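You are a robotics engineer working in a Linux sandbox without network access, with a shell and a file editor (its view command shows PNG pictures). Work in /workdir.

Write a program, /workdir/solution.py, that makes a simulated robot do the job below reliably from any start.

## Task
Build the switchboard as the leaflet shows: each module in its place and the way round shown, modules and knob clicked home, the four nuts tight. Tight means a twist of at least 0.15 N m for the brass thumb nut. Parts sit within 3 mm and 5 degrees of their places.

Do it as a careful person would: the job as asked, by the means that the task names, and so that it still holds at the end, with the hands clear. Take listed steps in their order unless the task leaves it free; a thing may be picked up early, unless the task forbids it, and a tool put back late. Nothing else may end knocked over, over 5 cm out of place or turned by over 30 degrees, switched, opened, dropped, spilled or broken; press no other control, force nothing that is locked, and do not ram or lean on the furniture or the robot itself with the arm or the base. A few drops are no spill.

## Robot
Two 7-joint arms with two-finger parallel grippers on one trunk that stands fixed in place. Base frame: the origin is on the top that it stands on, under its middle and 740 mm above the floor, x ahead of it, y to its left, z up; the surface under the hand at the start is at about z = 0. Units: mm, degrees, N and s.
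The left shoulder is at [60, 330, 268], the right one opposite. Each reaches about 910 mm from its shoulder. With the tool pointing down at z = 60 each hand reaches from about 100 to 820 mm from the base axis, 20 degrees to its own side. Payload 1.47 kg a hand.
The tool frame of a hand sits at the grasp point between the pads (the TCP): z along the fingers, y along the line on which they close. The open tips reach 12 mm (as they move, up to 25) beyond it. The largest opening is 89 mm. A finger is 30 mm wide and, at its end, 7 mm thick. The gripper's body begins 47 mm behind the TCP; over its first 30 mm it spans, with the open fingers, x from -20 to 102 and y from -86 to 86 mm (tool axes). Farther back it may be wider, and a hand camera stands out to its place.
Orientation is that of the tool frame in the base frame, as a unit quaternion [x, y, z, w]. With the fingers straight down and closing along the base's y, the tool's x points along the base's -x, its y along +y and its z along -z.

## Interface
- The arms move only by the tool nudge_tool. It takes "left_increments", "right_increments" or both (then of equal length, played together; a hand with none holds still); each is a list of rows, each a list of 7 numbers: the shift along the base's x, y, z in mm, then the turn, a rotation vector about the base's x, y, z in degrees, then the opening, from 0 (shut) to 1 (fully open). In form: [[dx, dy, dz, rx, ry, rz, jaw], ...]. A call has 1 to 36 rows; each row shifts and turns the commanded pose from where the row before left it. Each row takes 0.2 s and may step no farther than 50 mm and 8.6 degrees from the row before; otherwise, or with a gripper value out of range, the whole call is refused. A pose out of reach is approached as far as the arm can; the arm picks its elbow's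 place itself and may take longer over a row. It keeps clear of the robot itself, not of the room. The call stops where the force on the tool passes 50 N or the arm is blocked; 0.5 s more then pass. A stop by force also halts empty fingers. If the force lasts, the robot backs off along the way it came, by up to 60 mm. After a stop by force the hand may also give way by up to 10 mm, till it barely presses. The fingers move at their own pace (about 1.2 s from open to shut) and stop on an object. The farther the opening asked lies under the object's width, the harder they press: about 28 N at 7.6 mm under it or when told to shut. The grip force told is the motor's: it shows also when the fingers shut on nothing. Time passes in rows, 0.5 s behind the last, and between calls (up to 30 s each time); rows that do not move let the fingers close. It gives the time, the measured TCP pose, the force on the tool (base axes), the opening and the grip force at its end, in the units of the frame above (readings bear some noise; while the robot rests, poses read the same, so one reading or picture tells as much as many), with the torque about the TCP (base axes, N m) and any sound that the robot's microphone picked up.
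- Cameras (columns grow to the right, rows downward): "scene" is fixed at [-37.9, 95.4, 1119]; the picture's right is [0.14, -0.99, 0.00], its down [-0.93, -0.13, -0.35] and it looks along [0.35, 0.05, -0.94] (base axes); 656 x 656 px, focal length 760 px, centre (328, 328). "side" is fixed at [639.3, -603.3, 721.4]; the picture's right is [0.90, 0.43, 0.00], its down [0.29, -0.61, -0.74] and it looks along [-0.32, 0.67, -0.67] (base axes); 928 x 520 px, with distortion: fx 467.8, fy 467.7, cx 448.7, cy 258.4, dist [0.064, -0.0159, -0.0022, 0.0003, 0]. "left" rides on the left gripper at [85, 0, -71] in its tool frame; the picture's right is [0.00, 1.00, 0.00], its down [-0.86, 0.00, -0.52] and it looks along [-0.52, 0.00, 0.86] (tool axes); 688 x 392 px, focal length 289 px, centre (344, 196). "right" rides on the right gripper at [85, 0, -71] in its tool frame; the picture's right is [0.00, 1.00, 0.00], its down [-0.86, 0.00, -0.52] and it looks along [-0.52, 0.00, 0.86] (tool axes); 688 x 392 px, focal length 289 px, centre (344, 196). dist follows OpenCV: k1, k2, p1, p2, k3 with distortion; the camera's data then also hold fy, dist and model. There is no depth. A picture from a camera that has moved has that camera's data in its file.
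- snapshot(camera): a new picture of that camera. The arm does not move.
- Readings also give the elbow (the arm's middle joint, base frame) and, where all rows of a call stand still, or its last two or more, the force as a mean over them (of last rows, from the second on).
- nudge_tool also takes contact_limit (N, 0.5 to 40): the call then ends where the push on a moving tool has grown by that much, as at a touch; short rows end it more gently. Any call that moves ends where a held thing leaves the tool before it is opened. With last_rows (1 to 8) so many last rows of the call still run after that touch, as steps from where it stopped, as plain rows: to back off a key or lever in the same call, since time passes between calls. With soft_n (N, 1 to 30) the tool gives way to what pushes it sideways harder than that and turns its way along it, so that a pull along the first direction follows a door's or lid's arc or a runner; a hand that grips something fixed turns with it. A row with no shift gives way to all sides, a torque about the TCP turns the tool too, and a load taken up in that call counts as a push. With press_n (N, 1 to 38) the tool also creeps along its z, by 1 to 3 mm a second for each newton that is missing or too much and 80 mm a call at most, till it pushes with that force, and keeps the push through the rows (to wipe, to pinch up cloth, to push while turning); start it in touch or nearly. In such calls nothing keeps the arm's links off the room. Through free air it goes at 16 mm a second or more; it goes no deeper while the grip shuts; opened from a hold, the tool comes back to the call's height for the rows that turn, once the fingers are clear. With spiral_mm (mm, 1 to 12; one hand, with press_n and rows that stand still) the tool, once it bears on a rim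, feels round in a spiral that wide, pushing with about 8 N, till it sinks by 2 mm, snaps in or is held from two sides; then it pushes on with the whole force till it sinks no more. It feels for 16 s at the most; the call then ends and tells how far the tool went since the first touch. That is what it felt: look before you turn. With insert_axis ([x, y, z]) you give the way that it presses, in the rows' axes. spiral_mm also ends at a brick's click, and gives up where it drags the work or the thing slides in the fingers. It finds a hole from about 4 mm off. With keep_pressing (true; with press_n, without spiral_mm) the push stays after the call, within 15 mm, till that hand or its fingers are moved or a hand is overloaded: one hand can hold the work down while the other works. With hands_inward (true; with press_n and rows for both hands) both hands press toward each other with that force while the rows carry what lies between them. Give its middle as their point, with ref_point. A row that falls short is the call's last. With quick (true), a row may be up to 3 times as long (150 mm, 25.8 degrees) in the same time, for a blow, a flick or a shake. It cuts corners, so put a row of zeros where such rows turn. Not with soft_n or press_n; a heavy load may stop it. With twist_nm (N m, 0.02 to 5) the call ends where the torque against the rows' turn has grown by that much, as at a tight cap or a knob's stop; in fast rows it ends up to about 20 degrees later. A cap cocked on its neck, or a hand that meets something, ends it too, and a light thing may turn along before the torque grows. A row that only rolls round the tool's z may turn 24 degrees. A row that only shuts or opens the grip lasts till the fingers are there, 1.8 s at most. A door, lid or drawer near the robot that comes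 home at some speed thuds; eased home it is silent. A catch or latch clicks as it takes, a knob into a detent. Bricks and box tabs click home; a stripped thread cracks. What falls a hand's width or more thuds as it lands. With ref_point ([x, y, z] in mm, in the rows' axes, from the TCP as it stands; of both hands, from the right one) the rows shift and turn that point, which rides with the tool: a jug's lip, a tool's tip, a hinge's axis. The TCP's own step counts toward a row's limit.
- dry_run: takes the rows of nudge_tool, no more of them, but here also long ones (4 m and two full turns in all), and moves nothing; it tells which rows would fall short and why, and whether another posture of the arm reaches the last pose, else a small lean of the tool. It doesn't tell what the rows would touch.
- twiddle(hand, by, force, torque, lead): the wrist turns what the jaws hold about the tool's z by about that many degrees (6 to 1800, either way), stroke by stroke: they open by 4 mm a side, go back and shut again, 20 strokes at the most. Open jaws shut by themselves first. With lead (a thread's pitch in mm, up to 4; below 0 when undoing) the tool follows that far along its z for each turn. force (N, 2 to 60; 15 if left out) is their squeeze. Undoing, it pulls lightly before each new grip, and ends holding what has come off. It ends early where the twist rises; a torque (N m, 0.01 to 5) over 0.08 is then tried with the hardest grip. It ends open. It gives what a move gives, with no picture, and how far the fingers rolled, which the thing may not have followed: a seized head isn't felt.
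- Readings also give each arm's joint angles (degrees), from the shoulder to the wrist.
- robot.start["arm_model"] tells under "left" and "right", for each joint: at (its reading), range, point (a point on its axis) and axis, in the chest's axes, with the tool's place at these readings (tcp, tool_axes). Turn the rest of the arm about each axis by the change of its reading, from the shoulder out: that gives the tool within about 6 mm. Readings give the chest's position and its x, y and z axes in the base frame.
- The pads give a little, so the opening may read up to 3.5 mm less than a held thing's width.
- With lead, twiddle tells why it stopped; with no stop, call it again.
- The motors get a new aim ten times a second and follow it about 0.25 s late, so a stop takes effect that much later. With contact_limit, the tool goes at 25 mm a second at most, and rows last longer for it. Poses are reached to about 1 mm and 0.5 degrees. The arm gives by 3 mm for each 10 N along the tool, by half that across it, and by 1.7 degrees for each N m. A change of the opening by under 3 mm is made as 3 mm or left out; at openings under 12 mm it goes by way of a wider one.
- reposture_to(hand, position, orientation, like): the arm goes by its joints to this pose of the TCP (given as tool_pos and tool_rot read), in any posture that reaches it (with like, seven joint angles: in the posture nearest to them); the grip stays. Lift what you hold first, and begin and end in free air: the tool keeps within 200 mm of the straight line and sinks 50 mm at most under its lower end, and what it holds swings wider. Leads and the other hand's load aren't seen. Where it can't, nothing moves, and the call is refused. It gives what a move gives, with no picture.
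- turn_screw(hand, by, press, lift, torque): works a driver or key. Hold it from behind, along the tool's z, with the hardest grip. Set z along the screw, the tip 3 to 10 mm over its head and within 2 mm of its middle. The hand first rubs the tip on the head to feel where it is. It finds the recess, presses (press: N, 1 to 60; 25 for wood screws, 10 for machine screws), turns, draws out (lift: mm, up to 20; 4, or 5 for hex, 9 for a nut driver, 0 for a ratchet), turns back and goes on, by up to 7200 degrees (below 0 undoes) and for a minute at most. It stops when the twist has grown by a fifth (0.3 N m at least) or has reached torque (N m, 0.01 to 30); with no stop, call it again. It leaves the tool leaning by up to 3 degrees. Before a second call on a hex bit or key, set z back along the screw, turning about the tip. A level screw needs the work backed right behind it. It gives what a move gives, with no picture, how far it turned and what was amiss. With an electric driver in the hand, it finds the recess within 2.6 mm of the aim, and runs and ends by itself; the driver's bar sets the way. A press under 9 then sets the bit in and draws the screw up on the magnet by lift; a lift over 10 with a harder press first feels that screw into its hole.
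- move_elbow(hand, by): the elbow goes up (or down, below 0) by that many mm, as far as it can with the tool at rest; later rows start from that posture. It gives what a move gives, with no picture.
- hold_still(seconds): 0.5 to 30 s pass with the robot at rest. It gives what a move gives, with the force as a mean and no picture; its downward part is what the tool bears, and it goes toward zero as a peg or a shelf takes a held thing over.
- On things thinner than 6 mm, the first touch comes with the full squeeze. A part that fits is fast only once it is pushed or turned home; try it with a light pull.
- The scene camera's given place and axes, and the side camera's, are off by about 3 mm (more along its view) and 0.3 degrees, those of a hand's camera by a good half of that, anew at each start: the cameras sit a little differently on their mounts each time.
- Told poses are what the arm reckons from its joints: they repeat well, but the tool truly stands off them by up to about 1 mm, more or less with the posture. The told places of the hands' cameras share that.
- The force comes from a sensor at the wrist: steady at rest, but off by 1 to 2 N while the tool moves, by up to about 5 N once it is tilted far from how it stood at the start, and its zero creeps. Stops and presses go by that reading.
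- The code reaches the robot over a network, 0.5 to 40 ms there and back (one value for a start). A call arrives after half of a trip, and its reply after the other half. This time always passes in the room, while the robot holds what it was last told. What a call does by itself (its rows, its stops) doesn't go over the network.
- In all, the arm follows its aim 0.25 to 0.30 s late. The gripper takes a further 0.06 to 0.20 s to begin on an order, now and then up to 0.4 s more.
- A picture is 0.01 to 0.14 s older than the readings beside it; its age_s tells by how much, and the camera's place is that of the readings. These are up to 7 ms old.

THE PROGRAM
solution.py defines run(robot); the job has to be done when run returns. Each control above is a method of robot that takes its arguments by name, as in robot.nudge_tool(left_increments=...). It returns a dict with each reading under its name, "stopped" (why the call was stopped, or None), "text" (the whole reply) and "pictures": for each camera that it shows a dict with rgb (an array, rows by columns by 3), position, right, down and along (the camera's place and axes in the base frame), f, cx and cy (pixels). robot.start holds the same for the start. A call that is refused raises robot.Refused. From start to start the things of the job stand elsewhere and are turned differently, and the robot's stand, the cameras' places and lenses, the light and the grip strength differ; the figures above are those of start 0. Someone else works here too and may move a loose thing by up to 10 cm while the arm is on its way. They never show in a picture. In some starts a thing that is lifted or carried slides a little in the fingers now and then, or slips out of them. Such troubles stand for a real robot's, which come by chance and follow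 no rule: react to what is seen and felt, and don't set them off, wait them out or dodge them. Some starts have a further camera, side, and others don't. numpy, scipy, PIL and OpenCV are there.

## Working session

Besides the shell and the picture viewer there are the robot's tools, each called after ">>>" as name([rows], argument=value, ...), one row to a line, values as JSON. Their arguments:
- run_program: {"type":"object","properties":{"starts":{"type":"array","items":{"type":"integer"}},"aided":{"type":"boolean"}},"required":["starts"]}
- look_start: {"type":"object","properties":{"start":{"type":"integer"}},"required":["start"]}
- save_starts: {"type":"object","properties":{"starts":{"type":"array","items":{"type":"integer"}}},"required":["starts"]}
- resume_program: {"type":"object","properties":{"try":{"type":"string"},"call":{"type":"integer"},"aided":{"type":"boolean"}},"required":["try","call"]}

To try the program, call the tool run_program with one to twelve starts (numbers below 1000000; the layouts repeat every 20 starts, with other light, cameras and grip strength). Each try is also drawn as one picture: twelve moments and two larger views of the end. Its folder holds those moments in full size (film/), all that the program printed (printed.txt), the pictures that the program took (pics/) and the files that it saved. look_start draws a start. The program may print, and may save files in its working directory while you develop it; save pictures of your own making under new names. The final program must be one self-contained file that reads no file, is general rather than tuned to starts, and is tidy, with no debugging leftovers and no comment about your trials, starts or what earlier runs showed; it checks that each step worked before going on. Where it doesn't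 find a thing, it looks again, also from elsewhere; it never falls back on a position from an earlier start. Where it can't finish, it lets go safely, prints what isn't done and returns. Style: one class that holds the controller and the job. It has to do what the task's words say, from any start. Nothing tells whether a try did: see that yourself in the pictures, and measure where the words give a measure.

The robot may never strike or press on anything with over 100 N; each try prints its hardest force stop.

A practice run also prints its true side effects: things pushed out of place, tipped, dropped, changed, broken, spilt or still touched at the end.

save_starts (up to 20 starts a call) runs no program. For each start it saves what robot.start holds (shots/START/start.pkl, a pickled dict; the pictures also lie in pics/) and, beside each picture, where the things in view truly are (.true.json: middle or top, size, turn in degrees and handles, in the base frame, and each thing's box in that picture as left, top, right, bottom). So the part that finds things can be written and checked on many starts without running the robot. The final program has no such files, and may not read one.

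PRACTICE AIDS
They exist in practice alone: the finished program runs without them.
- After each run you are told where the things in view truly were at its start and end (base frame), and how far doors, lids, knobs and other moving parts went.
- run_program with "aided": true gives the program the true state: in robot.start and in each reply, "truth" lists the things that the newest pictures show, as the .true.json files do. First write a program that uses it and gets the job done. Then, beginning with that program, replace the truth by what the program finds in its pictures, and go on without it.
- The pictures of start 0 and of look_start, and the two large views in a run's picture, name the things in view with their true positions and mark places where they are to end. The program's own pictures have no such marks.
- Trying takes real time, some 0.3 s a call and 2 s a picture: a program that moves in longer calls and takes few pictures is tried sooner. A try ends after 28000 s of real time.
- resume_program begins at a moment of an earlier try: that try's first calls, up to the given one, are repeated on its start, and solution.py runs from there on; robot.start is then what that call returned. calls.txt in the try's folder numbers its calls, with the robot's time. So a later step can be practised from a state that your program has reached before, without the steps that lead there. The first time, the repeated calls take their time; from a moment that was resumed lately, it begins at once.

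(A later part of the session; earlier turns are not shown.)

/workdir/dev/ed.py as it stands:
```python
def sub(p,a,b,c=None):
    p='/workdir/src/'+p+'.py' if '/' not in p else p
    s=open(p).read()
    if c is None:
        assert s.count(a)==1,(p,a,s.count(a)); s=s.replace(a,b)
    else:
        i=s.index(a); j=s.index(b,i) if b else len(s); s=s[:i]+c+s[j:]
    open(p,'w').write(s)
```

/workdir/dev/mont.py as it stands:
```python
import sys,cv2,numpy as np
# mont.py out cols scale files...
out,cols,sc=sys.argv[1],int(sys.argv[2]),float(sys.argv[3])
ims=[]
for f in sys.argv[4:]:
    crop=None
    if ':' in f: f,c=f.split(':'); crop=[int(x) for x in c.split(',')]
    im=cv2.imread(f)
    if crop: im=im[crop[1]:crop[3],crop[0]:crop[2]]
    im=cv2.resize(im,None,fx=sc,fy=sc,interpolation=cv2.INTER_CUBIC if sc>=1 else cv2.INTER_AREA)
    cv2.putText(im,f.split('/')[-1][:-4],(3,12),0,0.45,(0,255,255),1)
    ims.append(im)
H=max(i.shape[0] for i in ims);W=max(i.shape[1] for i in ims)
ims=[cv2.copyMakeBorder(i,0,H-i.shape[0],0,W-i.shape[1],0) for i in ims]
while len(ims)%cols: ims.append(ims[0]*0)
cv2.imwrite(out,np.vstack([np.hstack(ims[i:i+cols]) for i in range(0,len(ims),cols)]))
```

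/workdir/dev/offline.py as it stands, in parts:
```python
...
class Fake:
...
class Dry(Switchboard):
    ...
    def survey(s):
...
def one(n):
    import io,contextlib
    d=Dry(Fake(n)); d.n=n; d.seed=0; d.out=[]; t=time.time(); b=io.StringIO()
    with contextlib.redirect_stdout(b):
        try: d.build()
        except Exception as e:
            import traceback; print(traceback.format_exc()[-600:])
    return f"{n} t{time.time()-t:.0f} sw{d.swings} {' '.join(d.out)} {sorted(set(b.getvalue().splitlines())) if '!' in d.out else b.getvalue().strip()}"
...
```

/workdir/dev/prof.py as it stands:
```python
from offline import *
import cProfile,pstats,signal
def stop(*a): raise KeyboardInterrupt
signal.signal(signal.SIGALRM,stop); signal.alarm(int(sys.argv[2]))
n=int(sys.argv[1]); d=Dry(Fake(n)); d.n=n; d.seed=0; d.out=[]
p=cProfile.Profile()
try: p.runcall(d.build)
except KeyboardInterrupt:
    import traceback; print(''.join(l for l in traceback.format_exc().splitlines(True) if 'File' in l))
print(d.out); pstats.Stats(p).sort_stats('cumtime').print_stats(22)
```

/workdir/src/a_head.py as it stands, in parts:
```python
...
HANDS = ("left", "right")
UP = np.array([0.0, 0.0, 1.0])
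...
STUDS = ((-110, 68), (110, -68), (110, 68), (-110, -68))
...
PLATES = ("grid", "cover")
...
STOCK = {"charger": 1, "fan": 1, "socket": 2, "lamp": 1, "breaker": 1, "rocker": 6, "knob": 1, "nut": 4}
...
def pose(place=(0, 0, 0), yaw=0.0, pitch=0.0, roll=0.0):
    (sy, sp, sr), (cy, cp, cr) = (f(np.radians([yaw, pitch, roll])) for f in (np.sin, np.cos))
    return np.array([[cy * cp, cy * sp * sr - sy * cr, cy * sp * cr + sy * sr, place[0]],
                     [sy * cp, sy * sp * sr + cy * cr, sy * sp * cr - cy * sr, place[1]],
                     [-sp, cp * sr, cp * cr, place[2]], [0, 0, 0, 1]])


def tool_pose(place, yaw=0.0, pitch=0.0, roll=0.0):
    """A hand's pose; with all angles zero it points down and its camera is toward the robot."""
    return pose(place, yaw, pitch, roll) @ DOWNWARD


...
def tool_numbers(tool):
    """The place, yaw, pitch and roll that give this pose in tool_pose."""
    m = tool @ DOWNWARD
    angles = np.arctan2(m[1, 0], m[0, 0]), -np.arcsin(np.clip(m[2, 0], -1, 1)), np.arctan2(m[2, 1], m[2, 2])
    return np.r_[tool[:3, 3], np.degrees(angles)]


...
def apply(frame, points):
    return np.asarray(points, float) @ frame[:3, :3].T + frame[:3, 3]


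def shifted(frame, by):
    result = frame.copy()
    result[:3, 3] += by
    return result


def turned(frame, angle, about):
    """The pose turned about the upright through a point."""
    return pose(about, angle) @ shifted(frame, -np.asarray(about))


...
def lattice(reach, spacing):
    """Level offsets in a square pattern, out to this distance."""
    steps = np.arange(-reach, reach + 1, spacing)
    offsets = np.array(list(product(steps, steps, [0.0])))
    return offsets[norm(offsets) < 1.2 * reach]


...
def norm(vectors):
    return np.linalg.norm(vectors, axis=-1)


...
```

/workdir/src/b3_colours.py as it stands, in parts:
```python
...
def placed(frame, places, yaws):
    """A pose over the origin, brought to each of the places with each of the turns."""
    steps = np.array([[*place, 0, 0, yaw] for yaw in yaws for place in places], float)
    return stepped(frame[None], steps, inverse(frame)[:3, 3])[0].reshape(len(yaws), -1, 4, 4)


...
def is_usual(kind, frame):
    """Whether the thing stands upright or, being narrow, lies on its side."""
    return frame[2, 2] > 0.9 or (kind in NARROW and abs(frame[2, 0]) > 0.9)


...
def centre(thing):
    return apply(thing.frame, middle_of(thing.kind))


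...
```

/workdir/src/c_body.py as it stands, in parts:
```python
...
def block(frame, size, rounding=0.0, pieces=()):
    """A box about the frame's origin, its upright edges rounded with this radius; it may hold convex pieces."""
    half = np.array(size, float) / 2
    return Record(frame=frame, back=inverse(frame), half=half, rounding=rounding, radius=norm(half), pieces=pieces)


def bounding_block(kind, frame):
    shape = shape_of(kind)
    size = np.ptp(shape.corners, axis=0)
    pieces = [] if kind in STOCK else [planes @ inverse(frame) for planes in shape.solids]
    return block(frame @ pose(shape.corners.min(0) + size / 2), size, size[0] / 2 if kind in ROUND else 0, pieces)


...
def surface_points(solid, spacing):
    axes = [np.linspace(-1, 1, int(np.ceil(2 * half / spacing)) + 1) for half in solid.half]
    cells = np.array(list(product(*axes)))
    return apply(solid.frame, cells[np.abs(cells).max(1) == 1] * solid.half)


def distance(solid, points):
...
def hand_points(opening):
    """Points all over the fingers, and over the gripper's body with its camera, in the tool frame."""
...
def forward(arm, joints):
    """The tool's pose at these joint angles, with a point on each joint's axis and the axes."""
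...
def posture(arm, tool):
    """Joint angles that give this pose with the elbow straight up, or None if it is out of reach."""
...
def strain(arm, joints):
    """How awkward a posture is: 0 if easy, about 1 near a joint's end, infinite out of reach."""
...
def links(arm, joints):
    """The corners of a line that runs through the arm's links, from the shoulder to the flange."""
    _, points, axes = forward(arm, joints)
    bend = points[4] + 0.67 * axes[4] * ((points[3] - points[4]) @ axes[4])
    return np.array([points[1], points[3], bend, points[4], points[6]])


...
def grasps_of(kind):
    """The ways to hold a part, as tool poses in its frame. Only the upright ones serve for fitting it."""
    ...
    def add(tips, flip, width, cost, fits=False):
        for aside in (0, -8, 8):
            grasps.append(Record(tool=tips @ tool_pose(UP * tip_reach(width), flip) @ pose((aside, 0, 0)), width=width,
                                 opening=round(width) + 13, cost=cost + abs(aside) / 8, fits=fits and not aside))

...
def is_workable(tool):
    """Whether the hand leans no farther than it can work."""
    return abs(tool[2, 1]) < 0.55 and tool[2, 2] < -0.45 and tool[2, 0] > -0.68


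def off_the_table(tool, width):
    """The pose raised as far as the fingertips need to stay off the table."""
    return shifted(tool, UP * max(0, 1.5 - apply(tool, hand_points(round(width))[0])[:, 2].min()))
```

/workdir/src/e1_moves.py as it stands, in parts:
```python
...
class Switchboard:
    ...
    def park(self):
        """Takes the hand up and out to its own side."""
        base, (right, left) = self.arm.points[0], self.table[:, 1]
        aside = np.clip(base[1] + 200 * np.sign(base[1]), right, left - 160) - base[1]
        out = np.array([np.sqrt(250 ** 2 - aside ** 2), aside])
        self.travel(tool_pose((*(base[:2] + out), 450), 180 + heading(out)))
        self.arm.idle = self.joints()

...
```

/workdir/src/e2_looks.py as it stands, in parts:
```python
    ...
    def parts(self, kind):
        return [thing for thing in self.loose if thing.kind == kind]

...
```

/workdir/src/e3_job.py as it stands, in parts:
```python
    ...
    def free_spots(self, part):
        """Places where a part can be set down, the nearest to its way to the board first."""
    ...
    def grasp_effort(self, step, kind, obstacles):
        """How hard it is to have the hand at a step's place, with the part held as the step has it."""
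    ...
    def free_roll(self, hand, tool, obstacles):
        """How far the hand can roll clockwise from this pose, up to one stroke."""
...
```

```bash
cd /workdir/dev; python3 - <<'E'
from ed import sub
sub('c_body','def distance(solid','@lru_cache(None)\ndef finger_blocks','''def distance(solid, points):
    """How far each point is from a block; inside it, less than zero."""
    def beyond(first, second):
        larger = np.maximum(first, second)
        return np.where(np.minimum(first, second) > 0, np.sqrt(first * first + second * second), larger)

    x, y, z = np.abs(solid.back[:3, :3] @ points.T + solid.back[:3, 3:]) - solid.half[:, None]
    gaps = beyond(beyond(x + solid.rounding, y + solid.rounding) - solid.rounding, z)
    if solid.pieces and (near := gaps < 18).any():
        finer = np.min([(planes[:, :3] @ points[near].T + planes[:, 3:]).max(0) for planes in solid.pieces], axis=0)
        gaps[near] = np.maximum(gaps[near], finer.clip(None, 18))
    return gaps


def clearance(points, solids, enough=20.0):
    """The least distance from the points to any of the solids, counted up to enough."""
    columns = points.T.copy()
    middles = np.array([solid.frame[:3, 3] for solid in solids]).reshape(-1, 3)
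    apart = norm(middles - middles.clip(columns.min(1), columns.max(1)))
    return min([enough] + [distance(solid, points).min() for solid, gap in zip(solids, apart) if gap < solid.radius + enough])


''')
sub('e3_job','    def grasp_effort','    def free_roll','''    def grasp_effort(self, step, kind, obstacles):
        """How hard it is to have the hand at a step's place, with the part held as the step has it."""
        tool = step.frame @ step.grasp.tool
        raised = off_the_table(tool, step.grasp.width)
        slack = 5 if kind in PLATES else 12 if step.stage == "put" and step.frame[2, 2] < 0.9 else 0.5
        if raised[2, 3] - tool[2, 3] > slack:
            return np.inf
        effort = self.effort(step.hand, raised, step.grasp.opening, obstacles) + abs(tool[2, 1])
        if kind == "nut" and step.stage == "fit" and effort < np.inf:
            effort += 150 / (self.free_roll(step.hand, tool, obstacles) + 1e-9) - 1
        return effort

    def steps_after(self, step, kind, goals, spots):
        """The steps that can follow one, each with its extra cost and the least number of moves still left."""
        if step.stage == "put":
            for hand, grasp in product(HANDS, grasps_of(kind)):
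                if is_workable(step.frame @ grasp.tool):
                    left = 1 if grasp.fits else 2 + int(grasp.tool[2, 2] > -0.45) + int(grasp.tool[2, 2] > 0.9)
                    yield Record(stage="pick", hand=hand, grasp=grasp, frame=step.frame), grasp.cost + 0.1 * (hand != step.hand), left
            return
        for goal in goals if step.grasp.fits else ():
            yield Record(stage="fit", hand=step.hand, grasp=step.grasp, frame=goal), 1, 0
        for rest in (rest for rest in rests_of(kind) if kind in STOCK and is_workable(rest @ step.grasp.tool)):
            extra, left = 1 + 0.2 * (not is_usual(kind, rest)), 1 + int(rest[2, 2] < 0.9) + int(rest[2, 2] < -0.5)
            for frames in placed(rest, spots[:, :3], range(0, 360, 30)):
                for frame, detour in zip(frames, spots[:, 3]):
                    yield Record(stage="put", hand=step.hand, grasp=step.grasp, frame=frame), extra + detour, left

    def plan(self, part, goals):
        """The first of the easiest moves that take a part to one of the goals, or None.

        The search goes best first over picks and puts, and works out a step's effort only when its turn comes.
        """
        obstacles = {(hand, last): self.obstacles(hand, [part, self.board] if last else [part])
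                     for hand, last in product(HANDS, (False, True))}
        spots, order, reached, known = self.free_spots(part), count(), set(), {}

        def effort(step):
            key = step.stage, step.hand, step.grasp.opening, ((step.frame @ step.grasp.tool).round(2) + 0).tobytes()
            if key not in known:
                known[key] = self.grasp_effort(step, part.kind, obstacles[step.hand, step.stage == "fit"])
            return known[key]

        easiest = min(effort(Record(stage="fit", hand=hand, grasp=grasp, frame=goal))
                      for hand, grasp, goal in product(HANDS, grasps_of(part.kind), goals) if grasp.fits)
        queue = [(0, -1, Record(stage="put", hand=self.hand, frame=part.frame, cost=0, weighed=True, first=None))]
        while queue and easiest < np.inf and len(known) < 8000:
            rank, _, step = heappop(queue)
            state = (step.hand, id(step.grasp)) if step.stage == "pick" else (step.stage, step.frame.tobytes())
            if state in reached:
                continue
            if not step.weighed:
                step.cost, step.weighed = step.cost + effort(step), True
                if step.cost < np.inf:
                    heappush(queue, (rank + effort(step) - 0.2, next(order), step))
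                continue
            if step.stage == "fit":
                return Record(part=part, whole_cost=step.cost, **vars(step.first or step))
            for new, extra, left in self.steps_after(step, part.kind, goals, spots):
                new.cost, new.weighed = step.cost + extra, False
                new.first = step.first or (step if reached and step.stage == "put" else None)
                heappush(queue, (new.cost + (1.3 * left + easiest if left else 0) + 0.2, next(order), new))
            reached.add(state)
        return None

''')
sub('e3_job','''        """Places where a part''','    def grasp_effort','''        """Places where a part can be set down, each followed by the cost of its detour and lack of room."""
        spots = np.array(list(product(range(180, 660, 20), np.arange(*self.table[:, 1], 20)[4:-3], [0])))
        spots = np.vstack([centre(part) * (1, 1, 0), spots])
        room = np.min([distance(solid, spots + UP * 12) for solid in self.obstacles(self.hand, [part])], axis=0)
        detour = norm(spots - centre(part)) + norm(spots - centre(self.board))
        costs, chosen = (detour - detour.min()) / 1200 + (80 - room).clip(0) / 150, []
        for i in np.argsort(costs):
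            if room[i] > 42 and all(norm(spots[i] - spots[j]) > 55 for j in chosen):
                chosen.append(i)
        return np.c_[spots, costs][chosen[:24]]

''')
E
export OMP_NUM_THREADS=1 OPENBLAS_NUM_THREADS=1; python3 prof.py 0 100 | cut -c1-450 | grep -v '^$' | grep -v nix/store
```

```text
Trying again: there is no way to take the nut to its place.
Trying again: there is no way to take the nut to its place.
Trying again: there is no way to take the nut to its place.
Trying again: there is no way to take the nut to its place.
Trying again: there is no way to take the nut to its place.
Trying again: there is no way to take the nut to its place.
Trying again: there is no way to take the nut to its place.
Trying again: there is no way to take the nut to its place.
Trying again: there is no way to take the nut to its place.
Trying again: there is no way to take the nut to its place.
Trying again: there is no way to take the nut to its place.
Trying again: there is no way to take the nut to its place.
Trying again: there is no way to take the nut to its place.
Trying again: there is no way to take the nut to its place.
Not done: the nut and the parts after it aren't fitted.
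['griL2.5', 'chaL1.5', 'fanR1.1', 'socL1.6', 'socL1.6', 'lamL~2.3', 'lamR1.1', 'breL~2.9', 'breL1.6', 'rocL~2.4', 'rocR1.1', 'rocL~2.8', 'rocR1.1', 'rocL~2.8', 'rocR1.1', 'rocR~2.6', 'rocR1.3', 'rocL~2.3', 'rocL1.1', 'rocL~2.3', 'rocR1.2', 'knoR1.0', 'covR1.1', 'nutR1.1', 'nutL1.5', '!', '!', '!', '!', '!', '!', '!', '!', '!', '!', '!', '!', '!', '!']
         26611577 function calls (26603651 primitive calls) in 21.838 seconds
   Ordered by: cumulative time
   List reduced from 382 to 22 due to restriction <22>
   ncalls  tottime  percall  cumtime  percall filename:lineno(function)
        1    0.000    0.000   21.838   21.838 <string>:1530(build)
       39    0.001    0.000   20.580    0.528 <string>:1514(do_step)
       39    0.022    0.001   17.872    0.458 <string>:1339(next_move)
       54    0.064    0.001   17.838    0.330 <string>:1293(plan)
    11757    0.040    0.000    7.353    0.001 <string>:1302(effort)
     2711    0.012    0.000    7.286    0.003 <string>:1265(grasp_effort)
     2724    0.019    0.000    7.115    0.003 <string>:961(effort)
       54    0.061    0.001    6.186    0.115 <string>:1253(free_spots)
    32282    0.120    0.000    5.952    0.000 {built-in method builtins.all}
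  1088126    1.048    0.000    5.835    0.000 <string>:1261(<genexpr>)
     3855    0.404    0.000    5.246    0.001 <string>:771(posture)
  1129575    0.648    0.000    5.196    0.000 <string>:142(norm)
      405    0.008    0.000    5.005    0.012 <string>:940(obstacles)
     3301    0.036    0.000    4.784    0.001 <string>:675(bounding_block)
       28    0.007    0.000    4.572    0.163 <string>:264(shape_of)
     5572    0.079    0.000    4.311    0.001 <string>:951(room)
      123    0.012    0.000    3.497    0.028 <string>:189(prism)
    17659    0.306    0.000    2.956    0.000 <string>:713(clearance)
     1674    0.468    0.000    2.666    0.002 <string>:173(face_rows)
    37385    1.894    0.000    2.588    0.000 <string>:760(forward)
```

```bash
cd /workdir/dev; cat > dbg3.py <<'E'
from offline import *
for n in range(20):
    d=Dry(Fake(n)); d.n=n; d.seed=0; d.out=[]; d.survey(); d.park(); d.board.kind=15
    d.loose=[]
    row=[]
    for st in STUDS:
        P=apply(d.board.frame,(*st,51+11+24.85)); txt=f'{P[:2].round()}'
        best=[]
        for h in HANDS:
            ob=d.obstacles(h,[d.board]); e=[(d.effort(h,tool_pose(P,y),35,ob),y) for y in range(0,360,30)]
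            r=[(d.free_roll(h,tool_pose(P,y),ob),round(c,1)) for c,y in e if c<np.inf]
            best.append((round(norm(P[:2]-d.arms[h].points[0,:2])),max(r,key=lambda r:r[0]-100*r[1]) if r else None))
        if not any(b[1] and b[1][0]>=120 and b[1][1]<.6 for b in best): row.append(f'{txt} {best}')
    print(n,'; '.join(row).replace('np.float64',''))
E
python3 dbg3.py
```

```text
0 [193. 346.] [(134, None), (689, None)]
1 [161. 296.] [(106, None), (634, None)]
2 
3 [ 84. -53.] [(383, None), (278, None)]
4 
5 [200. 342.] [(140, None), (687, None)]
6 [176. 349.] [(118, None), (688, None)]
7 [94. 51.] [(281, None), (382, None)]
8 [129.  -3.] [(340, (60, (0.1))), (334, (60, (0.1)))]; [117. 216.] [(127, None), (549, None)]
9 [112. -41.] [(375, None), (294, (45, 0.1))]
10 [95. 33.] [(299, None), (365, None)]; [167. 241.] [(139, None), (581, (60, 0.0))]
11 
12 [104. 228.] [(111, None), (560, None)]
13 [199. 350.] [(141, None), (694, None)]
14 [179. 330.] [(119, None), (670, None)]
15 [109. 227.] [(114, None), (559, None)]; [107.  91.] [(244, (60, 0.6)), (423, None)]
16 
17 [188. 323.] [(128, None), (666, None)]
18 [304. 356.] [(245, (150, 0.6)), (728, None)]; [168. 354.] [(110, None), (692, None)]
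19 [ 86. -62.] [(393, None), (269, (30, (0.7)))]; [  86. -198.] [(529, None), (135, None)]
```

```bash
cd /workdir; ls shots/1/pics shots/19/pics | grep png | tr '\n' ' '; ls runs/018_start3/film | tr '\n' ' '; python3 dev/mont.py pics/a.png 2 1.0 shots/1/pics/000_scene.png shots/19/pics/000_scene.png
```

```text
000_left.png 000_right.png 000_scene.png 000_side.png 000_left.png 000_right.png 000_scene.png 000_side.png 00_0s.png 01_18s.png 02_36s.png 03_64s.png 04_81s.png 05_102s.png 06_113s.png 07_134s.png 08_161s.png 09_192s.png 10_226s.png 11_255s.png 
```

View /workdir/pics/a.png

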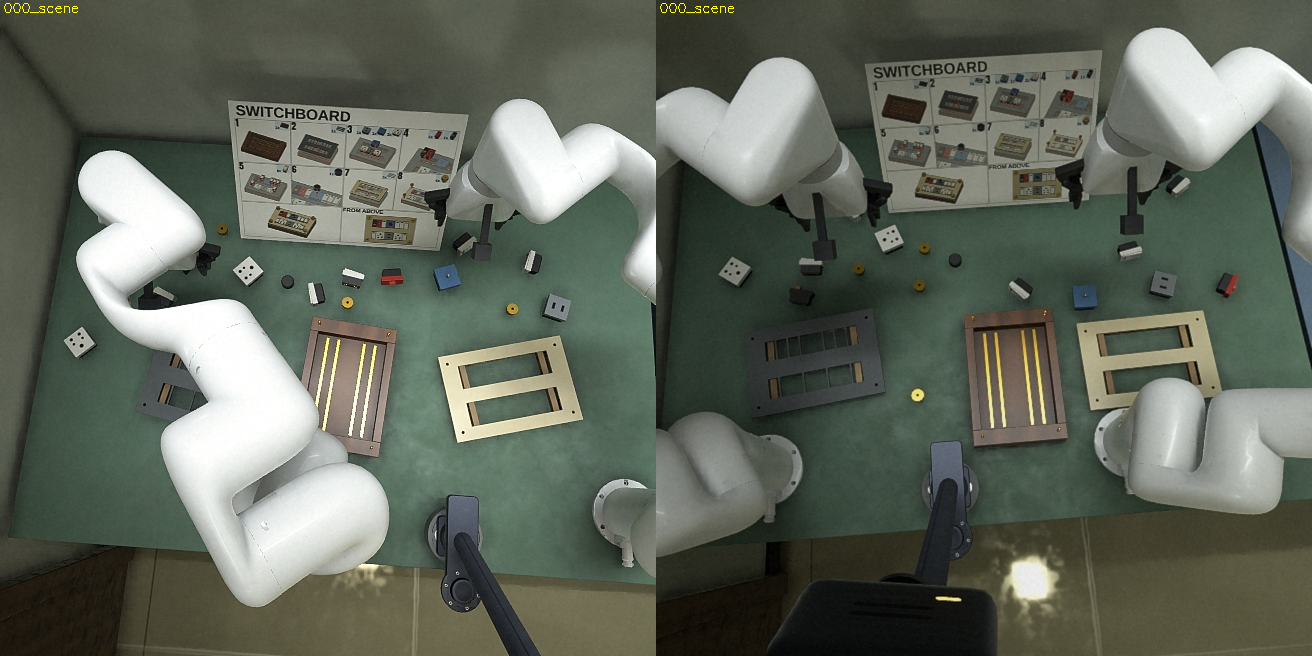

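View /workdir/start0/pics/000_side.png

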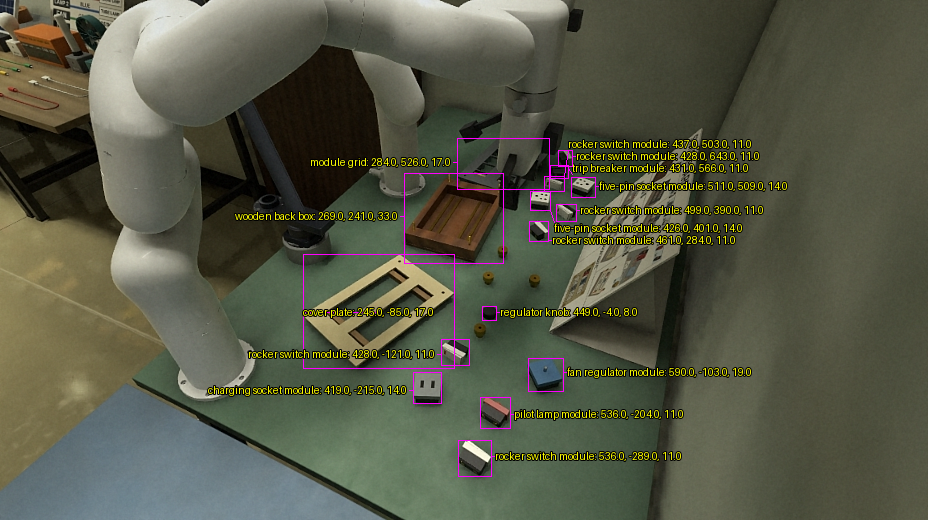

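```bash
cd /workdir/dev; cat > dbg4.py <<'E'
from offline import *
for n in range(20):
    d=Dry(Fake(n)); d.n=n; d.seed=0; d.out=[]; d.survey(); B=d.board.frame
    ob=d.stands+[bounding_block(t.kind,t.frame) for t in d.loose if t.kind=='cover']
    rim=surface_points(block(pose((0,0,12)),(250,170,2)),8)
    res=[]
    for off in lattice(48,6):
        if norm(off)>46: continue
        for a in range(-26,27,4):
            T=shifted(turned(B,a,B[:3,3]),off); S=apply(T,np.c_[STUDS,[0]*4])[:,:2]
            m=min(norm(S-[60,330]).min(),norm(S-[60,-330]).min(),norm(S-[10,0]).min()+25)
            res.append((m,off,a,T))
    res.sort(key=lambda r:-r[0])
    r=next(r for r in res if clearance(apply(r[3],rim),ob)>6)
    r0=next(r for r in res if abs(r[2])<3 and clearance(apply(r[3],rim),ob)>6)
    S=apply(B,np.c_[STUDS,[0]*4])[:,:2]
    print(n,'now',round(min(norm(S-[60,330]).min(),norm(S-[60,-330]).min(),norm(S-[10,0]).min()+25)),'best',round(r[0]),r[1][:2],r[2],'noturn',round(r0[0]),r0[1][:2])
E
export OMP_NUM_THREADS=1 OPENBLAS_NUM_THREADS=1; python3 dbg4.py > /tmp/o4 & sed -i 's/d=Dry(Fake(n)); d.n=n; d.seed=0; d.out=\[\]; t=/d=Dry(Fake(n)); d.n=n; d.seed=0; d.out=[]; t=/' offline.py; timeout 560 python3 offline.py > /tmp/o5; wait; cat /tmp/o4; sed 's/Not done.*fitted."//; s/Trying again: //g; s/\(! \)\{5,\}/!!! /; s/\(ch\|f\|s\|l\|b\|r\|k\|c\|g\|n\)[a-z]*\([LR]\)/\1\2/g' /tmp/o5 | cut -c1-330
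```

```text
0 now 134 best 230 [ 42. -12.] -26 noturn 183 [42. 18.]
1 now 106 best 181 [ 42. -18.] -22 noturn 153 [ 42. -18.]
2 now 165 best 223 [ 42. -18.] -10 noturn 213 [42. 12.]
3 now 116 best 188 [ 42. -12.] 22 noturn 163 [ 42. -18.]
4 now 195 best 239 [42. 18.] -10 noturn 238 [24. 36.]
5 now 140 best 237 [42. -6.] -26 noturn 188 [42. 18.]
6 now 117 best 174 [ 42. -12.] -10 noturn 166 [42. 18.]
7 now 123 best 194 [30. 30.] -26 noturn 169 [42. 18.]
8 now 127 best 193 [ 30. -30.] 26 noturn 174 [ 18. -42.]
9 now 135 best 233 [ 42. -18.] 26 noturn 184 [ 42. -18.]
10 now 116 best 174 [18. 42.] -26 noturn 161 [42. 12.]
11 now 168 best 261 [42. 18.] -26 noturn 215 [ 42. -18.]
12 now 111 best 199 [ 30. -30.] 26 noturn 160 [ 18. -42.]
13 now 140 best 229 [ 42. -12.] -22 noturn 189 [42. 18.]
14 now 119 best 217 [42. 18.] -26 noturn 166 [42. 18.]
15 now 114 best 180 [ 30. -12.] 26 noturn 158 [ 24. -36.]
16 now 162 best 253 [42. -6.] -26 noturn 210 [ 42. -18.]
17 now 128 best 226 [ 42. -18.] -26 noturn 175 [ 42. -18.]
18 now 111 best 206 [ 42. -18.] -26 noturn 160 [42. 18.]
19 now 123 best 185 [42.  0.] -26 noturn 156 [42.  6.]
0 t21 sw90 gL2.5 chL1.5 fR1.1 sL1.6 sL1.6 lL~2.3 lR1.1 bL~2.9 bL1.6 rL~2.4 rR1.1 rL~2.8 rR1.1 rL~2.8 rR1.1 rR~2.6 rR1.3 rL~2.3 rL1.1 rL~2.3 rR1.2 kR1.0 cR1.1 nR1.1 nL1.5 !!! [", 'there is no way to take the nut to its place.']
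1 t51 sw99 gL2.8 chR1.1 fR1.0 sL~2.6 sR1.1 sL1.4 lL~3.7 lL~2.5 lR1.1 bL~2.9 bR1.1 rR~2.8 rR1.0 rL~2.8 rL1.6 rL~2.5 rL1.4 rL~2.5 rL1.2 rL~3.0 rR1.1 rR~3.5 rL~2.4 rL1.2 kL~2.4 kR1.3 cR1.0 !!! [", 'there is no way to take the nut to its place.']
2 t1 sw12 !!! [", 'there is no way to take the grid to its place.']
3 t12 sw71 gR1.2 chR1.0 fR1.5 sR1.0 sL1.1 lR~3.2 lR1.6 bR~2.7 bR1.6 rL~2.7 rL1.0 rL~2.1 rL1.0 rR~2.6 rR1.3 rL~2.4 rL1.1 rR~2.2 rR1.0 rL~2.2 rL1.0 kL1.0 cL1.1 ! cL1.1 ! cL1.1 ! cL1.1 ! cL1.1 ! cL1.1 ! cL1.1 ! cL1.1 ! cL1.1 ! cL1.1 ! cL1.1 ! cL1.1 ! cL1.1 ! cL1.1 ! [", 'the left hand found no clear way.']
4 t9 sw85 gR1.1 chR1.0 fR1.0 sR1.1 sL~2.4 sL1.0 lR~2.9 lR1.5 bL~3.4 bL~2.2 bL1.0 rL~2.3 rL1.0 rR~2.7 rR1.3 rR~2.7 rR1.4 rL~2.2 rL1.0 rR~2.6 rR1.4 rR~2.3 rR1.1 kR1.0 cR2.1 nL1.1 nL1.1 nL1.0 nR1.4 The switchboard is built.
5 t10 sw36 gL2.1 chL1.4 fR1.3 sL1.3 sL1.5 lL~2.3 lR1.2 bL~5.1 ! bL~5.7 ! bL~6.4 ! bL~7.1 ! bL~7.8 ! bL~8.5 ! bL~9.2 ! bL~9.9 ! bL~10.6 ! bL~11.3 ! bL~12.0 ! bL~12.7 ! bL~13.4 ! bL~14.1 ! [", 'there is no room to take the breaker.']
6 t4 sw39 gL2.8 chR1.1 fR1.0 sL~2.4 sR1.3 sL1.4 lR~2.7 lR1.0 !!! [", 'there is no way to take the breaker to its place.']
7 t1 sw13 !!! [", 'there is no way to take the grid to its place.']
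8 t1 sw13 !!! [", 'there is no way to take the grid to its place.']
9 t10 sw87 gR1.2 chR1.0 fR1.0 sR1.0 sL1.1 lL~2.1 lL1.0 bL~2.3 bL1.0 rL~2.1 rL1.0 rR~2.5 rR1.0 rL~2.4 rL1.0 rR~2.3 rR1.1 rR~2.2 rR1.0 rL~3.7 rL~2.4 rL1.3 kL1.0 cL1.0 nL1.2 nR3.6 nR1.4 nL1.6 The switchboard is built.
10 t21 sw93 gL2.2 chR~2.6 chR1.0 fR1.0 sL1.1 sL1.9 lL~2.8 lL1.4 bL~2.7 bL1.4 rL~2.8 rL1.6 rL~2.4 rR1.1 rL~2.4 rR1.1 rR~2.4 rR1.0 rR~3.3 rR~2.3 rR1.0 rL~4.1 rL~2.4 rR1.1 kR1.2 cL1.5 !!! [", 'there is no way to take the nut to its place.']
11 t177 sw60 gL2.0 chL1.1 fR1.1 sL1.1 sL1.2 lR~2.3 lR1.0 bL~2.8 bL1.1 rL~2.7 rL1.4 rL~2.6 rR1.2 rL~3.2 rR1.2 !!! [", 'there is no way to take the rocker to its place.']
12 t1 sw12 !!! [", 'there is no way to take the grid to its place.']
13 t14 sw92 gL3.0 chR1.3 fR1.0 sR1.0 sL~2.5 sR1.1 lR~2.3 lR1.0 bL~3.2 bL1.6 rL1.6 rL~2.6 rL1.4 rL~2.5 rL1.3 rL~2.3 rL1.2 rL~2.8 rR1.5 rL~4.2 rL~2.9 rL1.7 kL1.5 cR1.1 nL1.4 nR1.1 nL1.2 !!! [", 'there is no way to take the nut to its place.']
14 t21 sw94 gL2.5 chL1.5 fR1.2 sL1.4 sL1.7 lL~2.4 lR1.1 bL~4.1 bL~2.7 bL1.5 rL~2.6 rR1.1 rL~2.7 rR1.1 rL~2.7 rR1.1 rR~2.2 rR1.2 rL~2.7 rL1.1 rL~3.9 rL~2.8 rR1.1 kR1.1 cR1.0 nR1.1 nL1.6 !!! [", 'there is no way to take the nut to its place.']
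15 t18 sw81 gL2.4 chR1.1 fR1.0 sR1.0 sL~2.4 sR1.1 lR~2.2 lR1.0 bL~2.2 bL1.0 rL1.3 rR~2.7 rR1.0 rL~2.7 rR1.1 rR~2.2 rR1.0 rL~2.9 rL1.4 rL~5.2 rL~2.5 rR1.1 kR1.0 cR1.1 nR1.1 !!! [", 'there is no way to take the nut to its place.']
16 t15 sw102 gL2.3 chR1.1 fR1.1 sL~2.4 sR1.1 sL1.6 lL~2.4 lL1.4 bL~5.3 bL~3.1 bL1.4 rL~2.6 rL1.3 rL~2.5 rL1.0 rR~2.4 rR1.0 rR~2.1 rR1.0 rL~2.3 rR1.1 rL~3.8 rL~2.6 rL1.3 kL1.2 cL1.4 nL1.1 nL1.2 nL1.0 nL~2.4 nR1.3 The switchboard is built.
17 t19 sw86 gL2.8 chR1.1 fR1.0 sL1.4 sL1.7 lR1.1 bL~2.9 bL1.6 rL~2.7 rR1.5 rR~2.6 rR1.4 rR~2.5 rR1.4 rL~3.0 rR1.5 rL~2.4 rL1.1 rL~3.9 rL~2.8 rR1.6 kR1.1 cR1.0 nR1.0 nL1.5 !!! [", 'there is no way to take the nut to its place.']
18 t1 sw12 !!! [", 'there is no way to take the grid to its place.']
19 t15 sw40 gR1.7 chR~2.4 chL1.1 fL1.0 sL1.0 sL1.0 lR~2.9 lR1.6 bL~3.0 bR1.7 ! bR1.6 ! bR1.6 ! bR1.6 ! bR1.6 ! bR1.6 ! bR1.6 ! bR1.6 ! bR1.6 ! bR1.6 ! bR1.6 ! bR1.6 ! bR1.6 ! [", 'the right hand found no clear way.']
```

```bash
cd /workdir/dev; cat > dbg5.py <<'E'
from offline import *
def why(d,h,T,op,ob):
    a=d.arms[h]; out=[]
    for z in (0,80):
        q=posture(a,shifted(T,UP*z))
        if strain(a,q)==np.inf: out.append(f'unreach {None if q is None else q.round()}'); continue
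        r=d.room(h,q,op,ob); j=int(np.argmin([d.room(h,q,op,[o]) for o in ob]))
        tool,line=forward(a,q)[0],links(a,q); f,b=(apply(tool,p) for p in hand_points(op))
        out.append(f'st {strain(a,q):.1f} room {r:.0f}'+(f' ob{j}@{ob[j].frame[:3,3].round()} f{clearance(f,[ob[j]]):.0f} b{clearance(b,[ob[j]]):.0f} j2 {q[1]:.0f} j4 {q[3]:.0f}' if r<10 else ''))
    return ' | '.join(out)
if __name__=='__main__':
  for n in (2,7,8,12,18):
    d=Dry(Fake(n)); d.n=n; d.seed=0; d.out=[]; d.survey(); g=d.parts('grid')[0]
    for name,T,wo in (('pick',g.frame,[g]),('fit',d.board.frame@pose((0,0,40)),[g,d.board])):
        for h in HANDS:
            for gr in grasps_of('grid'):
                if norm(T[:2,3]-d.arms[h].points[0,:2])<740: print(n,name,h,tool_numbers(T@gr.tool)[:4].round(),round(norm(T[:2,3]-d.arms[h].points[0,:2])),why(d,h,T@gr.tool,gr.opening,d.obstacles(h,wo)))
E
python3 dbg5.py | cut -c1-200
```

```text
2 pick left [282. 523.  35. -90.] 294 st 0.2 room 13 | st 0.1 room 13
2 pick left [282. 523.  35.  90.] 294 st 0.2 room 13 | st 0.1 room 13
2 fit left [ 254.  228.   61. -108.] 219 st 0.9 room -7 ob2@[ 60. 330. 165.] f20 b20 j2 -34 j4 178 | st 0.5 room 13
2 fit left [254. 228.  61.  72.] 219 st 0.9 room -7 ob2@[ 60. 330. 165.] f20 b20 j2 -34 j4 178 | st 0.5 room 13
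2 fit right [ 254.  228.   61. -108.] 591 st 0.0 room 13 | st 0.0 room 13
2 fit right [254. 228.  61.  72.] 591 unreach [ 71.  34.   0.  98.   0.  48. 179.] | unreach [ 71.  28.   0.  94.   0.  58. 179.]
7 pick left [249. 432.  35. -75.] 215 unreach [-28. -27.   0. 180.   0.  27.  77.] | st 0.7 room 8 ob2@[ 60. 330. 165.] f20 b20 j2 -48 j4 175
7 pick left [249. 432.  35. 105.] 215 unreach [ -28.  -27.    0.  180.    0.   27. -103.] | st 0.7 room 9 ob2@[ 60. 330. 165.] f20 b20 j2 -48 j4 175
7 fit left [208. 112.  61.  60.] 263 st 0.5 room 13 | st 0.2 room 13
7 fit left [ 208.  112.   61. -120.] 263 st 0.5 room 13 | st 0.2 room 13
7 fit right [208. 112.  61.  60.] 466 st 0.5 room 13 | st 0.5 room 13
7 fit right [ 208.  112.   61. -120.] 466 st 0.0 room 13 | st 0.0 room 13
8 pick left [ 248.  458.   35. -103.] 227 st 0.9 room -2 ob2@[ 60. 330. 165.] f20 b20 j2 -23 j4 177 | st 0.6 room 13
8 pick left [248. 458.  35.  77.] 227 st 0.9 room -2 ob2@[ 60. 330. 165.] f20 b20 j2 -23 j4 177 | st 0.6 room 13
8 fit left [191. 110.  61. -87.] 256 st 0.6 room 13 | st 0.3 room 13
8 fit left [191. 110.  61.  93.] 256 st 0.6 room 13 | st 0.3 room 13
8 fit right [191. 110.  61. -87.] 459 st 0.0 room 13 | st 0.0 room 13
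8 fit right [191. 110.  61.  93.] 459 st 0.3 room 13 | st 0.3 room 13
12 pick left [245. 541.  35. -98.] 281 st 0.4 room 13 | st 0.2 room 13
12 pick left [245. 541.  35.  82.] 281 st 0.4 room 13 | st 0.2 room 13
12 fit left [222. 176.  61.   8.] 223 st 0.9 room -2 ob2@[ 60. 330. 165.] f20 b20 j2 -33 j4 177 | st 0.5 room 13
12 fit left [ 222.  176.   61. -172.] 223 st 0.9 room -2 ob2@[ 60. 330. 165.] f20 b20 j2 -33 j4 177 | st 0.5 room 13
12 fit right [222. 176.  61.   8.] 531 st 0.0 room 13 | st 0.0 room 13
12 fit right [ 222.  176.   61. -172.] 531 st 0.0 room 13 | st 0.0 room 13
18 pick left [238. 538.  35. -98.] 274 st 0.4 room 13 | st 0.2 room 13
18 pick left [238. 538.  35.  82.] 274 st 0.4 room 13 | st 0.2 room 13
18 fit left [238. 245.  61. -89.] 197 unreach [ 26. -43.   0. 182.  -0.  40. 117.] | st 0.9 room 13
18 fit left [238. 245.  61.  91.] 197 unreach [ 26. -43.   0. 182.  -0.  40. -63.] | st 0.9 room 13
18 fit right [238. 245.  61. -89.] 602 st 0.0 room 13 | st 0.0 room 13
18 fit right [238. 245.  61.  91.] 602 st 0.3 room 13 | st 0.3 room 13
```

```bash
cd /workdir; grep -l "160" dev/e*.py; for r in 002 003 004 005; do ls -d runs/$r*; done; cat dev/e2.py | head -40; cat runs/003*/printed.txt | cut -c1-220 | head -40
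```

```text
dev/e3.py
runs/002_start4
runs/003_start0
runs/004_start0
runs/005_start0
def campose(target,dist,yaw,camtilt):
    R=down(yaw,31.07-camtilt)
    al=R@np.array([-0.516,0,0.8565])
    return np.array(target)-dist*al-R@CAM_P,R
def run(robot):
    b=Base(robot)
    b.move('left',[400,520,330],down(0))
    for h,y in(('right',100),('left',310)):
        for i,v in enumerate((90,175,258)):
            P=np.array([716,y,267])+v*np.array([-0.5,0,-0.866])
            p,R=campose(P,138,0,60)
            if i==0: b.move(h,p+[-60,0,30],R)
            b.move(h,p,R); b.show(h); b.snap(h,f'leaf_{h}{i}')
        b.move(h,p+[-60,0,150],R)
        b.move(h,[400,-200 if h=='right' else 500,300],down(0))
    for name,h,P in(('fan','right',(590,-103,20)),('pilot','right',(536,-204,11)),('rock','right',(428,-121,11)),('usb','right',(419,-215,20)),('nut','right',(449,-35,10)),('trip','left',(431,566,11)),('sock','left',(426,401,20))):
        for yaw,tilt in((0,20),(-50 if h=='right' else 50,55),(50 if h=='right' else -50,55)):
            p,R=campose(P,150,yaw,tilt)
            b.move(h,np.r_[b.pose(h)[0][:2],170]);b.move(h,np.r_[p[:2],170],R)
            b.move(h,p,R); b.show(h); b.snap(h,f'{name}_{yaw}')
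[{'name': 'wooden back box', 'centre': [269.0, 241.0, 33.0], 'size': [250.0, 170.0, 66.0], 'yaw': -86.0, 'tilt': 0, 'foot_top_z': [0.0, 66.0]}, {'name': 'module grid', 'centre': [284.0, 526.0, 17.0], 'size': [250.0, 170.
1.588956356048584 dict_keys(['stopped', 'text', 'clock', 'left_tool_pos', 'left_tool_rot', 'left_contact_force', 'left_ft_torque', 'left_width', 'left_gripper_force', 'left_joint angles', 'left_elbow', 'right_tool_pos', 
clock: 2.8
left_tool_pos: [366.8, 525.4, 304.0]
left_tool_rot: [0.0, 1.0, 0.0, -0.001]
left_contact_force: [-0.1, 0.2, -0.1]
left_ft_torque: [-0.03, -0.01, 0.0]
left_width: 88.8
left_gripper_force: 0.0
left_joint angles: [-42.9, -22.7, 8.7, 126.4, 3.4, 76.1, 144.3]
left_elbow: [18.0, 279.9, 557.9]
right_tool_pos: [330.2, -199.7, 329.5]
right_tool_rot: [0.0, 1.0, -0.002, 0.0]
right_contact_force: [-0.4, 0.1, -0.2]
right_ft_torque: [-0.02, -0.07, 0.01]
right_width: 88.8
right_gripper_force: 0.0
right_joint angles: [31.9, -35.0, -4.3, 131.4, -2.6, 83.6, -151.4]
right_elbow: [-44.0, -399.8, 538.2]
right joints allow a turn about the tool's z of: [360.0, -110.0]
chest position: [0.0, 0.1, 268.0]
chest axes: [[1.0, 0.0, 0.0], [0.0, 1.0, 0.0], [0.0, 0.0, 1.0]]
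0.7250058650970459
 left t 4.8 p [399.2, 299.7, 329.3] q [0.0, 0.985, 0.001, 0.173] F [0.1, 0.3, 0.1] T [-0.04, 0.02, -0.01] w 88.8 0.1 j [-29.5, -49.5, 25.0, 142.2, 24.0, 65.6, 164.3] {}
{'stopped': None, 'text': 'left hand would fall short: row 2 (row 2: joint 7 at its end (1 is at the shoulder); short by 159.0 mm and 0.0 degrees; no clear posture reaches the last pose from here)', 'left hand would fall
{'stopped': None, 'text': 'left hand would fall short: row 2 (row 2: joint 2, 7 at its end (1 is at the shoulder); short by 1.0 mm and 123.0 degrees; another posture of the arm reaches the last pose)', 'left hand would f
 left t 6.8 p [330.0, 240.1, 200.0] q [0.0, 0.963, -0.002, -0.268] F [-0.1, 0.0, 0.0] T [0.0, -0.01, 0.0] w 88.8 0.0 j [-62.8, -25.1, 68.4, 129.0, 21.8, 94.2, 172.1] {}
 left t 8.8 p [340.6, 520.3, 170.4] q [0.0, 0.964, -0.001, -0.265] F [-0.2, 0.1, 0.3] T [-0.02, -0.04, 0.01] w 88.8 0.1 j [-99.3, 6.2, 75.4, 124.4, -17.2, 83.6, 164.0] {}
 left t 10.4 p [489.1, 499.6, 79.2] q [-0.001, 0.963, 0.001, -0.269] F [-0.1, -0.3, 0.2] T [0.04, -0.03, -0.02] w 88.8 0.1 j [-36.7, 35.2, 24.0, 96.1, -20.5, 83.5, 175.4] {}
 right t 12.8 p [299.6, -85.3, 170.6] q [-0.001, 0.964, 0.003, -0.267] F [-0.3, 0.0, 0.2] T [0.0, -0.05, 0.0] w 88.8 0.1 j [38.1, 0.0, -4.0, 127.0, 17.3, 79.8, -153.1] {}
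 right t 15.2 p [489.8, -148.6, 80.3] q [0.002, 0.963, 0.0, -0.268] F [-0.5, -0.1, 0.1] T [0.01, -0.09, 0.0] w 88.8 0.1 j [27.0, 33.8, -10.8, 95.3, 14.5, 82.0, -169.4] {}
 right t 16.2 p [569.3, -169.7, 79.6] q [0.001, 0.963, 0.0, -0.269] F [-0.3, 0.2, 0.0] T [-0.01, -0.02, 0.0] w 88.8 0.0 j [20.3, 48.6, -9.8, 70.1, 13.4, 92.8, -171.2] {}
```

```bash
cd /workdir; cat dev/e3.py; cat runs/005*/printed.txt | cut -c1-260 | head -40; cd dev; python3 - <<'E'
from offline import *
d=Dry(Fake(0)); a=d.arms['left']; print(a.limits.T)
for z in (35,61,86,125):
    print(z,[(r,None if (q:=posture(a,tool_pose((60+r,330,z),180))) is None else tuple(q[[1,3,5]].round().tolist())) for r in (140,160,180,200,220,240,260)])
E
```

```text
def run(robot):
    b=Base(robot); A={h:Arm(robot.start,h) for h in('left','right')}
    def go(h,p,R):
        p=np.array(p,float); q=A[h].solve(p,R); t=time.time(); c=b.last['clock']
        try:
            b.last=robot.reposture_to(hand=h,position=p.tolist(),orientation=Rot.from_matrix(R).as_quat().tolist(),like=q.tolist())
        except robot.Refused as e:
            print('REF',h,p,q.round(),e); return
        print('go',h,p,q.round(),'real',round(time.time()-t,1),'sim',round(b.last['clock']-c,1),b.last['stopped']); b.show(h)
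        print('   fk err',(A[h].fk(np.array(b.last[h+'_joint angles']))[0]-b.pose(h)[0]).round(1))
    go('right',[350,-300,250],down(0)); print(b.last['text'])
    go('right',[350,-300,250],down(180))
    go('right',[350,-300,250],down(-90))
    go('left',[400,400,250],down(90))
    for r in(220,190,160,130):
        for yaw in(180,90,0):
            go('left',[60+r,330,130],down(yaw))
    go('left',[400,400,250],down(90))
    # small-move accuracy
    go('right',[330,-330,100],down(90))
    for i in range(3):
        b.move('right',[330,-330,80],down(90)); b.show('right','fix')
    for i in range(2):
        b.send('right',[[0,0,0,0,0,0,1]]); b.show('right','zero')
    for i in range(3):
        b.send('right',[[0.2,0,0,0,0,0.1,1]]); b.show('right','+0.2')
    for w in(89,70,55,45,34,26,12,0):
        b.move('right',[330,-330,32],down(90)); b.grip('right',w)
        b.send('right',[[0,0,-2,0,0,0,b.jaw['right']]]*14,contact_limit=3); b.show('right',f'touch {w}')
    print(b.last['text'])
    # gripper pictures
    b.move('right',[330,-330,150],down(90))
    go('right',[400,-50,150],down(0))
    for k,(yaw,w) in enumerate([(90,89),(90,55),(90,45),(90,0),(0,45)]):
        if k==0:
            go('left',[400,260,250],down(-90,-45))
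        go('right',[400,-50,150],down(yaw)); b.grip('right',w); b.snap('left',f'g{k}'); b.snap('right',f'f{k}')
go right [ 350. -300.  250.] [   6.  -37.   -0.  146.   -0.   71. -174.] real 1.3 sim 2.0 None
 right t 2.0 p [349.8, -300.3, 249.8] q [0.0, 1.0, 0.0, 0.001] F [-0.2, 0.0, -0.2] T [-0.01, -0.04, 0.0] w 88.8 0.0 j [7.8, -37.0, -1.6, 145.8, -1.0, 71.1, -173.1] {}
   fk err [-0.1  0.1  0. ]
clock: 2.0
left_tool_pos: [366.9, 525.3, 303.9]
left_tool_rot: [0.0, 1.0, 0.0, -0.001]
left_contact_force: [0.2, 0.1, 0.0]
left_ft_torque: [-0.02, 0.03, 0.0]
left_width: 88.8
left_gripper_force: 0.0
left_joint angles: [-42.9, -22.7, 8.7, 126.4, 3.4, 76.1, 144.3]
left_elbow: [18.0, 279.9, 557.9]
right_tool_pos: [349.8, -300.3, 249.8]
right_tool_rot: [0.0, 1.0, 0.0, 0.001]
right_contact_force: [-0.2, 0.0, -0.2]
right_ft_torque: [-0.01, -0.04, 0.0]
right_width: 88.8
right_gripper_force: 0.0
right_joint angles: [7.8, -37.0, -1.6, 145.8, -1.0, 71.1, -173.1]
right_elbow: [-73.0, -349.8, 534.2]
chest position: [0.0, 0.1, 268.0]
chest axes: [[1.0, -0.0001, 0.0], [0.0001, 1.0, 0.0], [0.0, 0.0, 1.0]]
go right [ 350. -300.  250.] [  6. -37.  -0. 146.  -0.  71.   6.] real 2.5 sim 4.3 None
 right t 6.3 p [349.7, -300.3, 250.0] q [1.0, 0.001, 0.0, 0.001] F [-0.4, -0.1, -0.2] T [0.02, -0.08, 0.0] w 88.8 0.0 j [5.2, -36.9, 0.6, 145.7, 0.3, 71.2, 5.5] {}
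   fk err [-0.   0.3 -0. ]
go right [ 350. -300.  250.] [  6. -37.  -0. 146.  -0.  71. -84.] real 1.7 sim 2.5 None
 right t 8.8 p [349.7, -300.1, 249.8] q [0.708, 0.706, 0.0, 0.0] F [-0.8, -0.1, -0.1] T [0.03, -0.12, 0.01] w 88.8 0.1 j [6.3, -36.9, -0.3, 145.7, -0.2, 71.1, -83.8] {}
   fk err [0.3 0.3 0.3]
go left [400. 400. 250.] [ -12.  -25.   -0.  137.    0.   68. -102.] real 3.3 sim 5.5 None
 left t 14.3 p [400.0, 400.3, 249.7] q [-0.707, 0.707, 0.0, 0.0] F [0.1, 0.2, -0.2] T [-0.02, 0.02, 0.0] w 88.8 0.1 j [-10.6, -24.7, -0.9, 137.2, -0.4, 67.5, -101.3] {}
   fk err [ 0.3 -0.2  0.2]
go left [280. 330. 130.] [  0. -48.   0. 172.   0.  56.   0.] real 2.0 sim 2.8 None
 left t 17.1 p [279.6, 329.7, 130.0] q [1.0, 0.001, 0.001, -0.001] F [0.1, 0.3, -0.3] T [-0.04, 0.01, 0.01] w 88.8 0.1 j [0.0, -48.7, 0.1, 172.2, 0.0, 56.4, 0.3] {}
   fk err [-0.2  0.3 -0.3]
go left [280. 330. 130.] [  0. -48.  -0. 172.   0.  56. -90.] real 1.4 sim 2.5 None
 left t 19.6 p [280.0, 329.7, 130.4] q [0.707, -0.707, 0.001, 0.001] F [-0.1, -0.3, -0.3] T [0.04, -0.01, 0.0] w 88.8 0.0 j [1.1, -48.5, -1.4, 172.0, -1.0, 56.4, -89.3] {}
   fk err [ 0.2  0.1 -0.1]
go left [280. 330. 130.] [   0.  -48.   -0.  172.    0.   56. -180.] real 1.6 sim 2.4 None
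 left t 22.0 p [279.8, 329.7, 130.3] q [0.002, 1.0, -0.003, -0.001] F [0.1, 0.0, 0.1] T [0.01, 0.02, 0.0] w 88.8 0.2 j [6.8, -48.6, -8.1, 171.8, -6.9, 56.9, -175.0] {}
   fk err [-0.2  0.3 -0.2]
[[-175. -116. -175.   -3. -175.  -95. -175.]
 [ 175.  118.  175.  181.  175.  178.  175.]]
35 [(140, (-74.0, 196.0, 58.0)), (160, (-52.0, 191.0, 41.0)), (180, (-40.0, 187.0, 33.0)), (200, (-31.0, 183.0, 29.0)), (220, (-25.0, 179.0, 26.0)), (240, (-19.0, 175.0, 24.0)), (260, (-15.0, 171.0, 24.0))]
61 [(140, (-82.0, 193.0, 69.0)), (160, (-64.0, 189.0, 54.0)), (180, (-51.0, 186.0, 45.0)), (200, (-41.0, 182.0, 40.0)), (220, (-34.0, 178.0, 36.0)), (240, (-27.0, 174.0, 33.0)), (260, (-22.0, 171.0, 31.0))]
86 [(140, (-85.0, 190.0, 75.0)), (160, (-70.0, 187.0, 63.0)), (180, (-58.0, 183.0, 55.0)), (200, (-48.0, 180.0, 48.0)), (220, (-40.0, 176.0, 44.0)), (240, (-34.0, 173.0, 41.0)), (260, (-28.0, 169.0, 39.0))]
125 [(140, (-85.0, 183.0, 81.0)), (160, (-73.0, 181.0, 72.0)), (180, (-64.0, 178.0, 65.0)), (200, (-55.0, 176.0, 60.0)), (220, (-48.0, 173.0, 55.0)), (240, (-41.0, 169.0, 52.0)), (260, (-35.0, 166.0, 49.0))]
```

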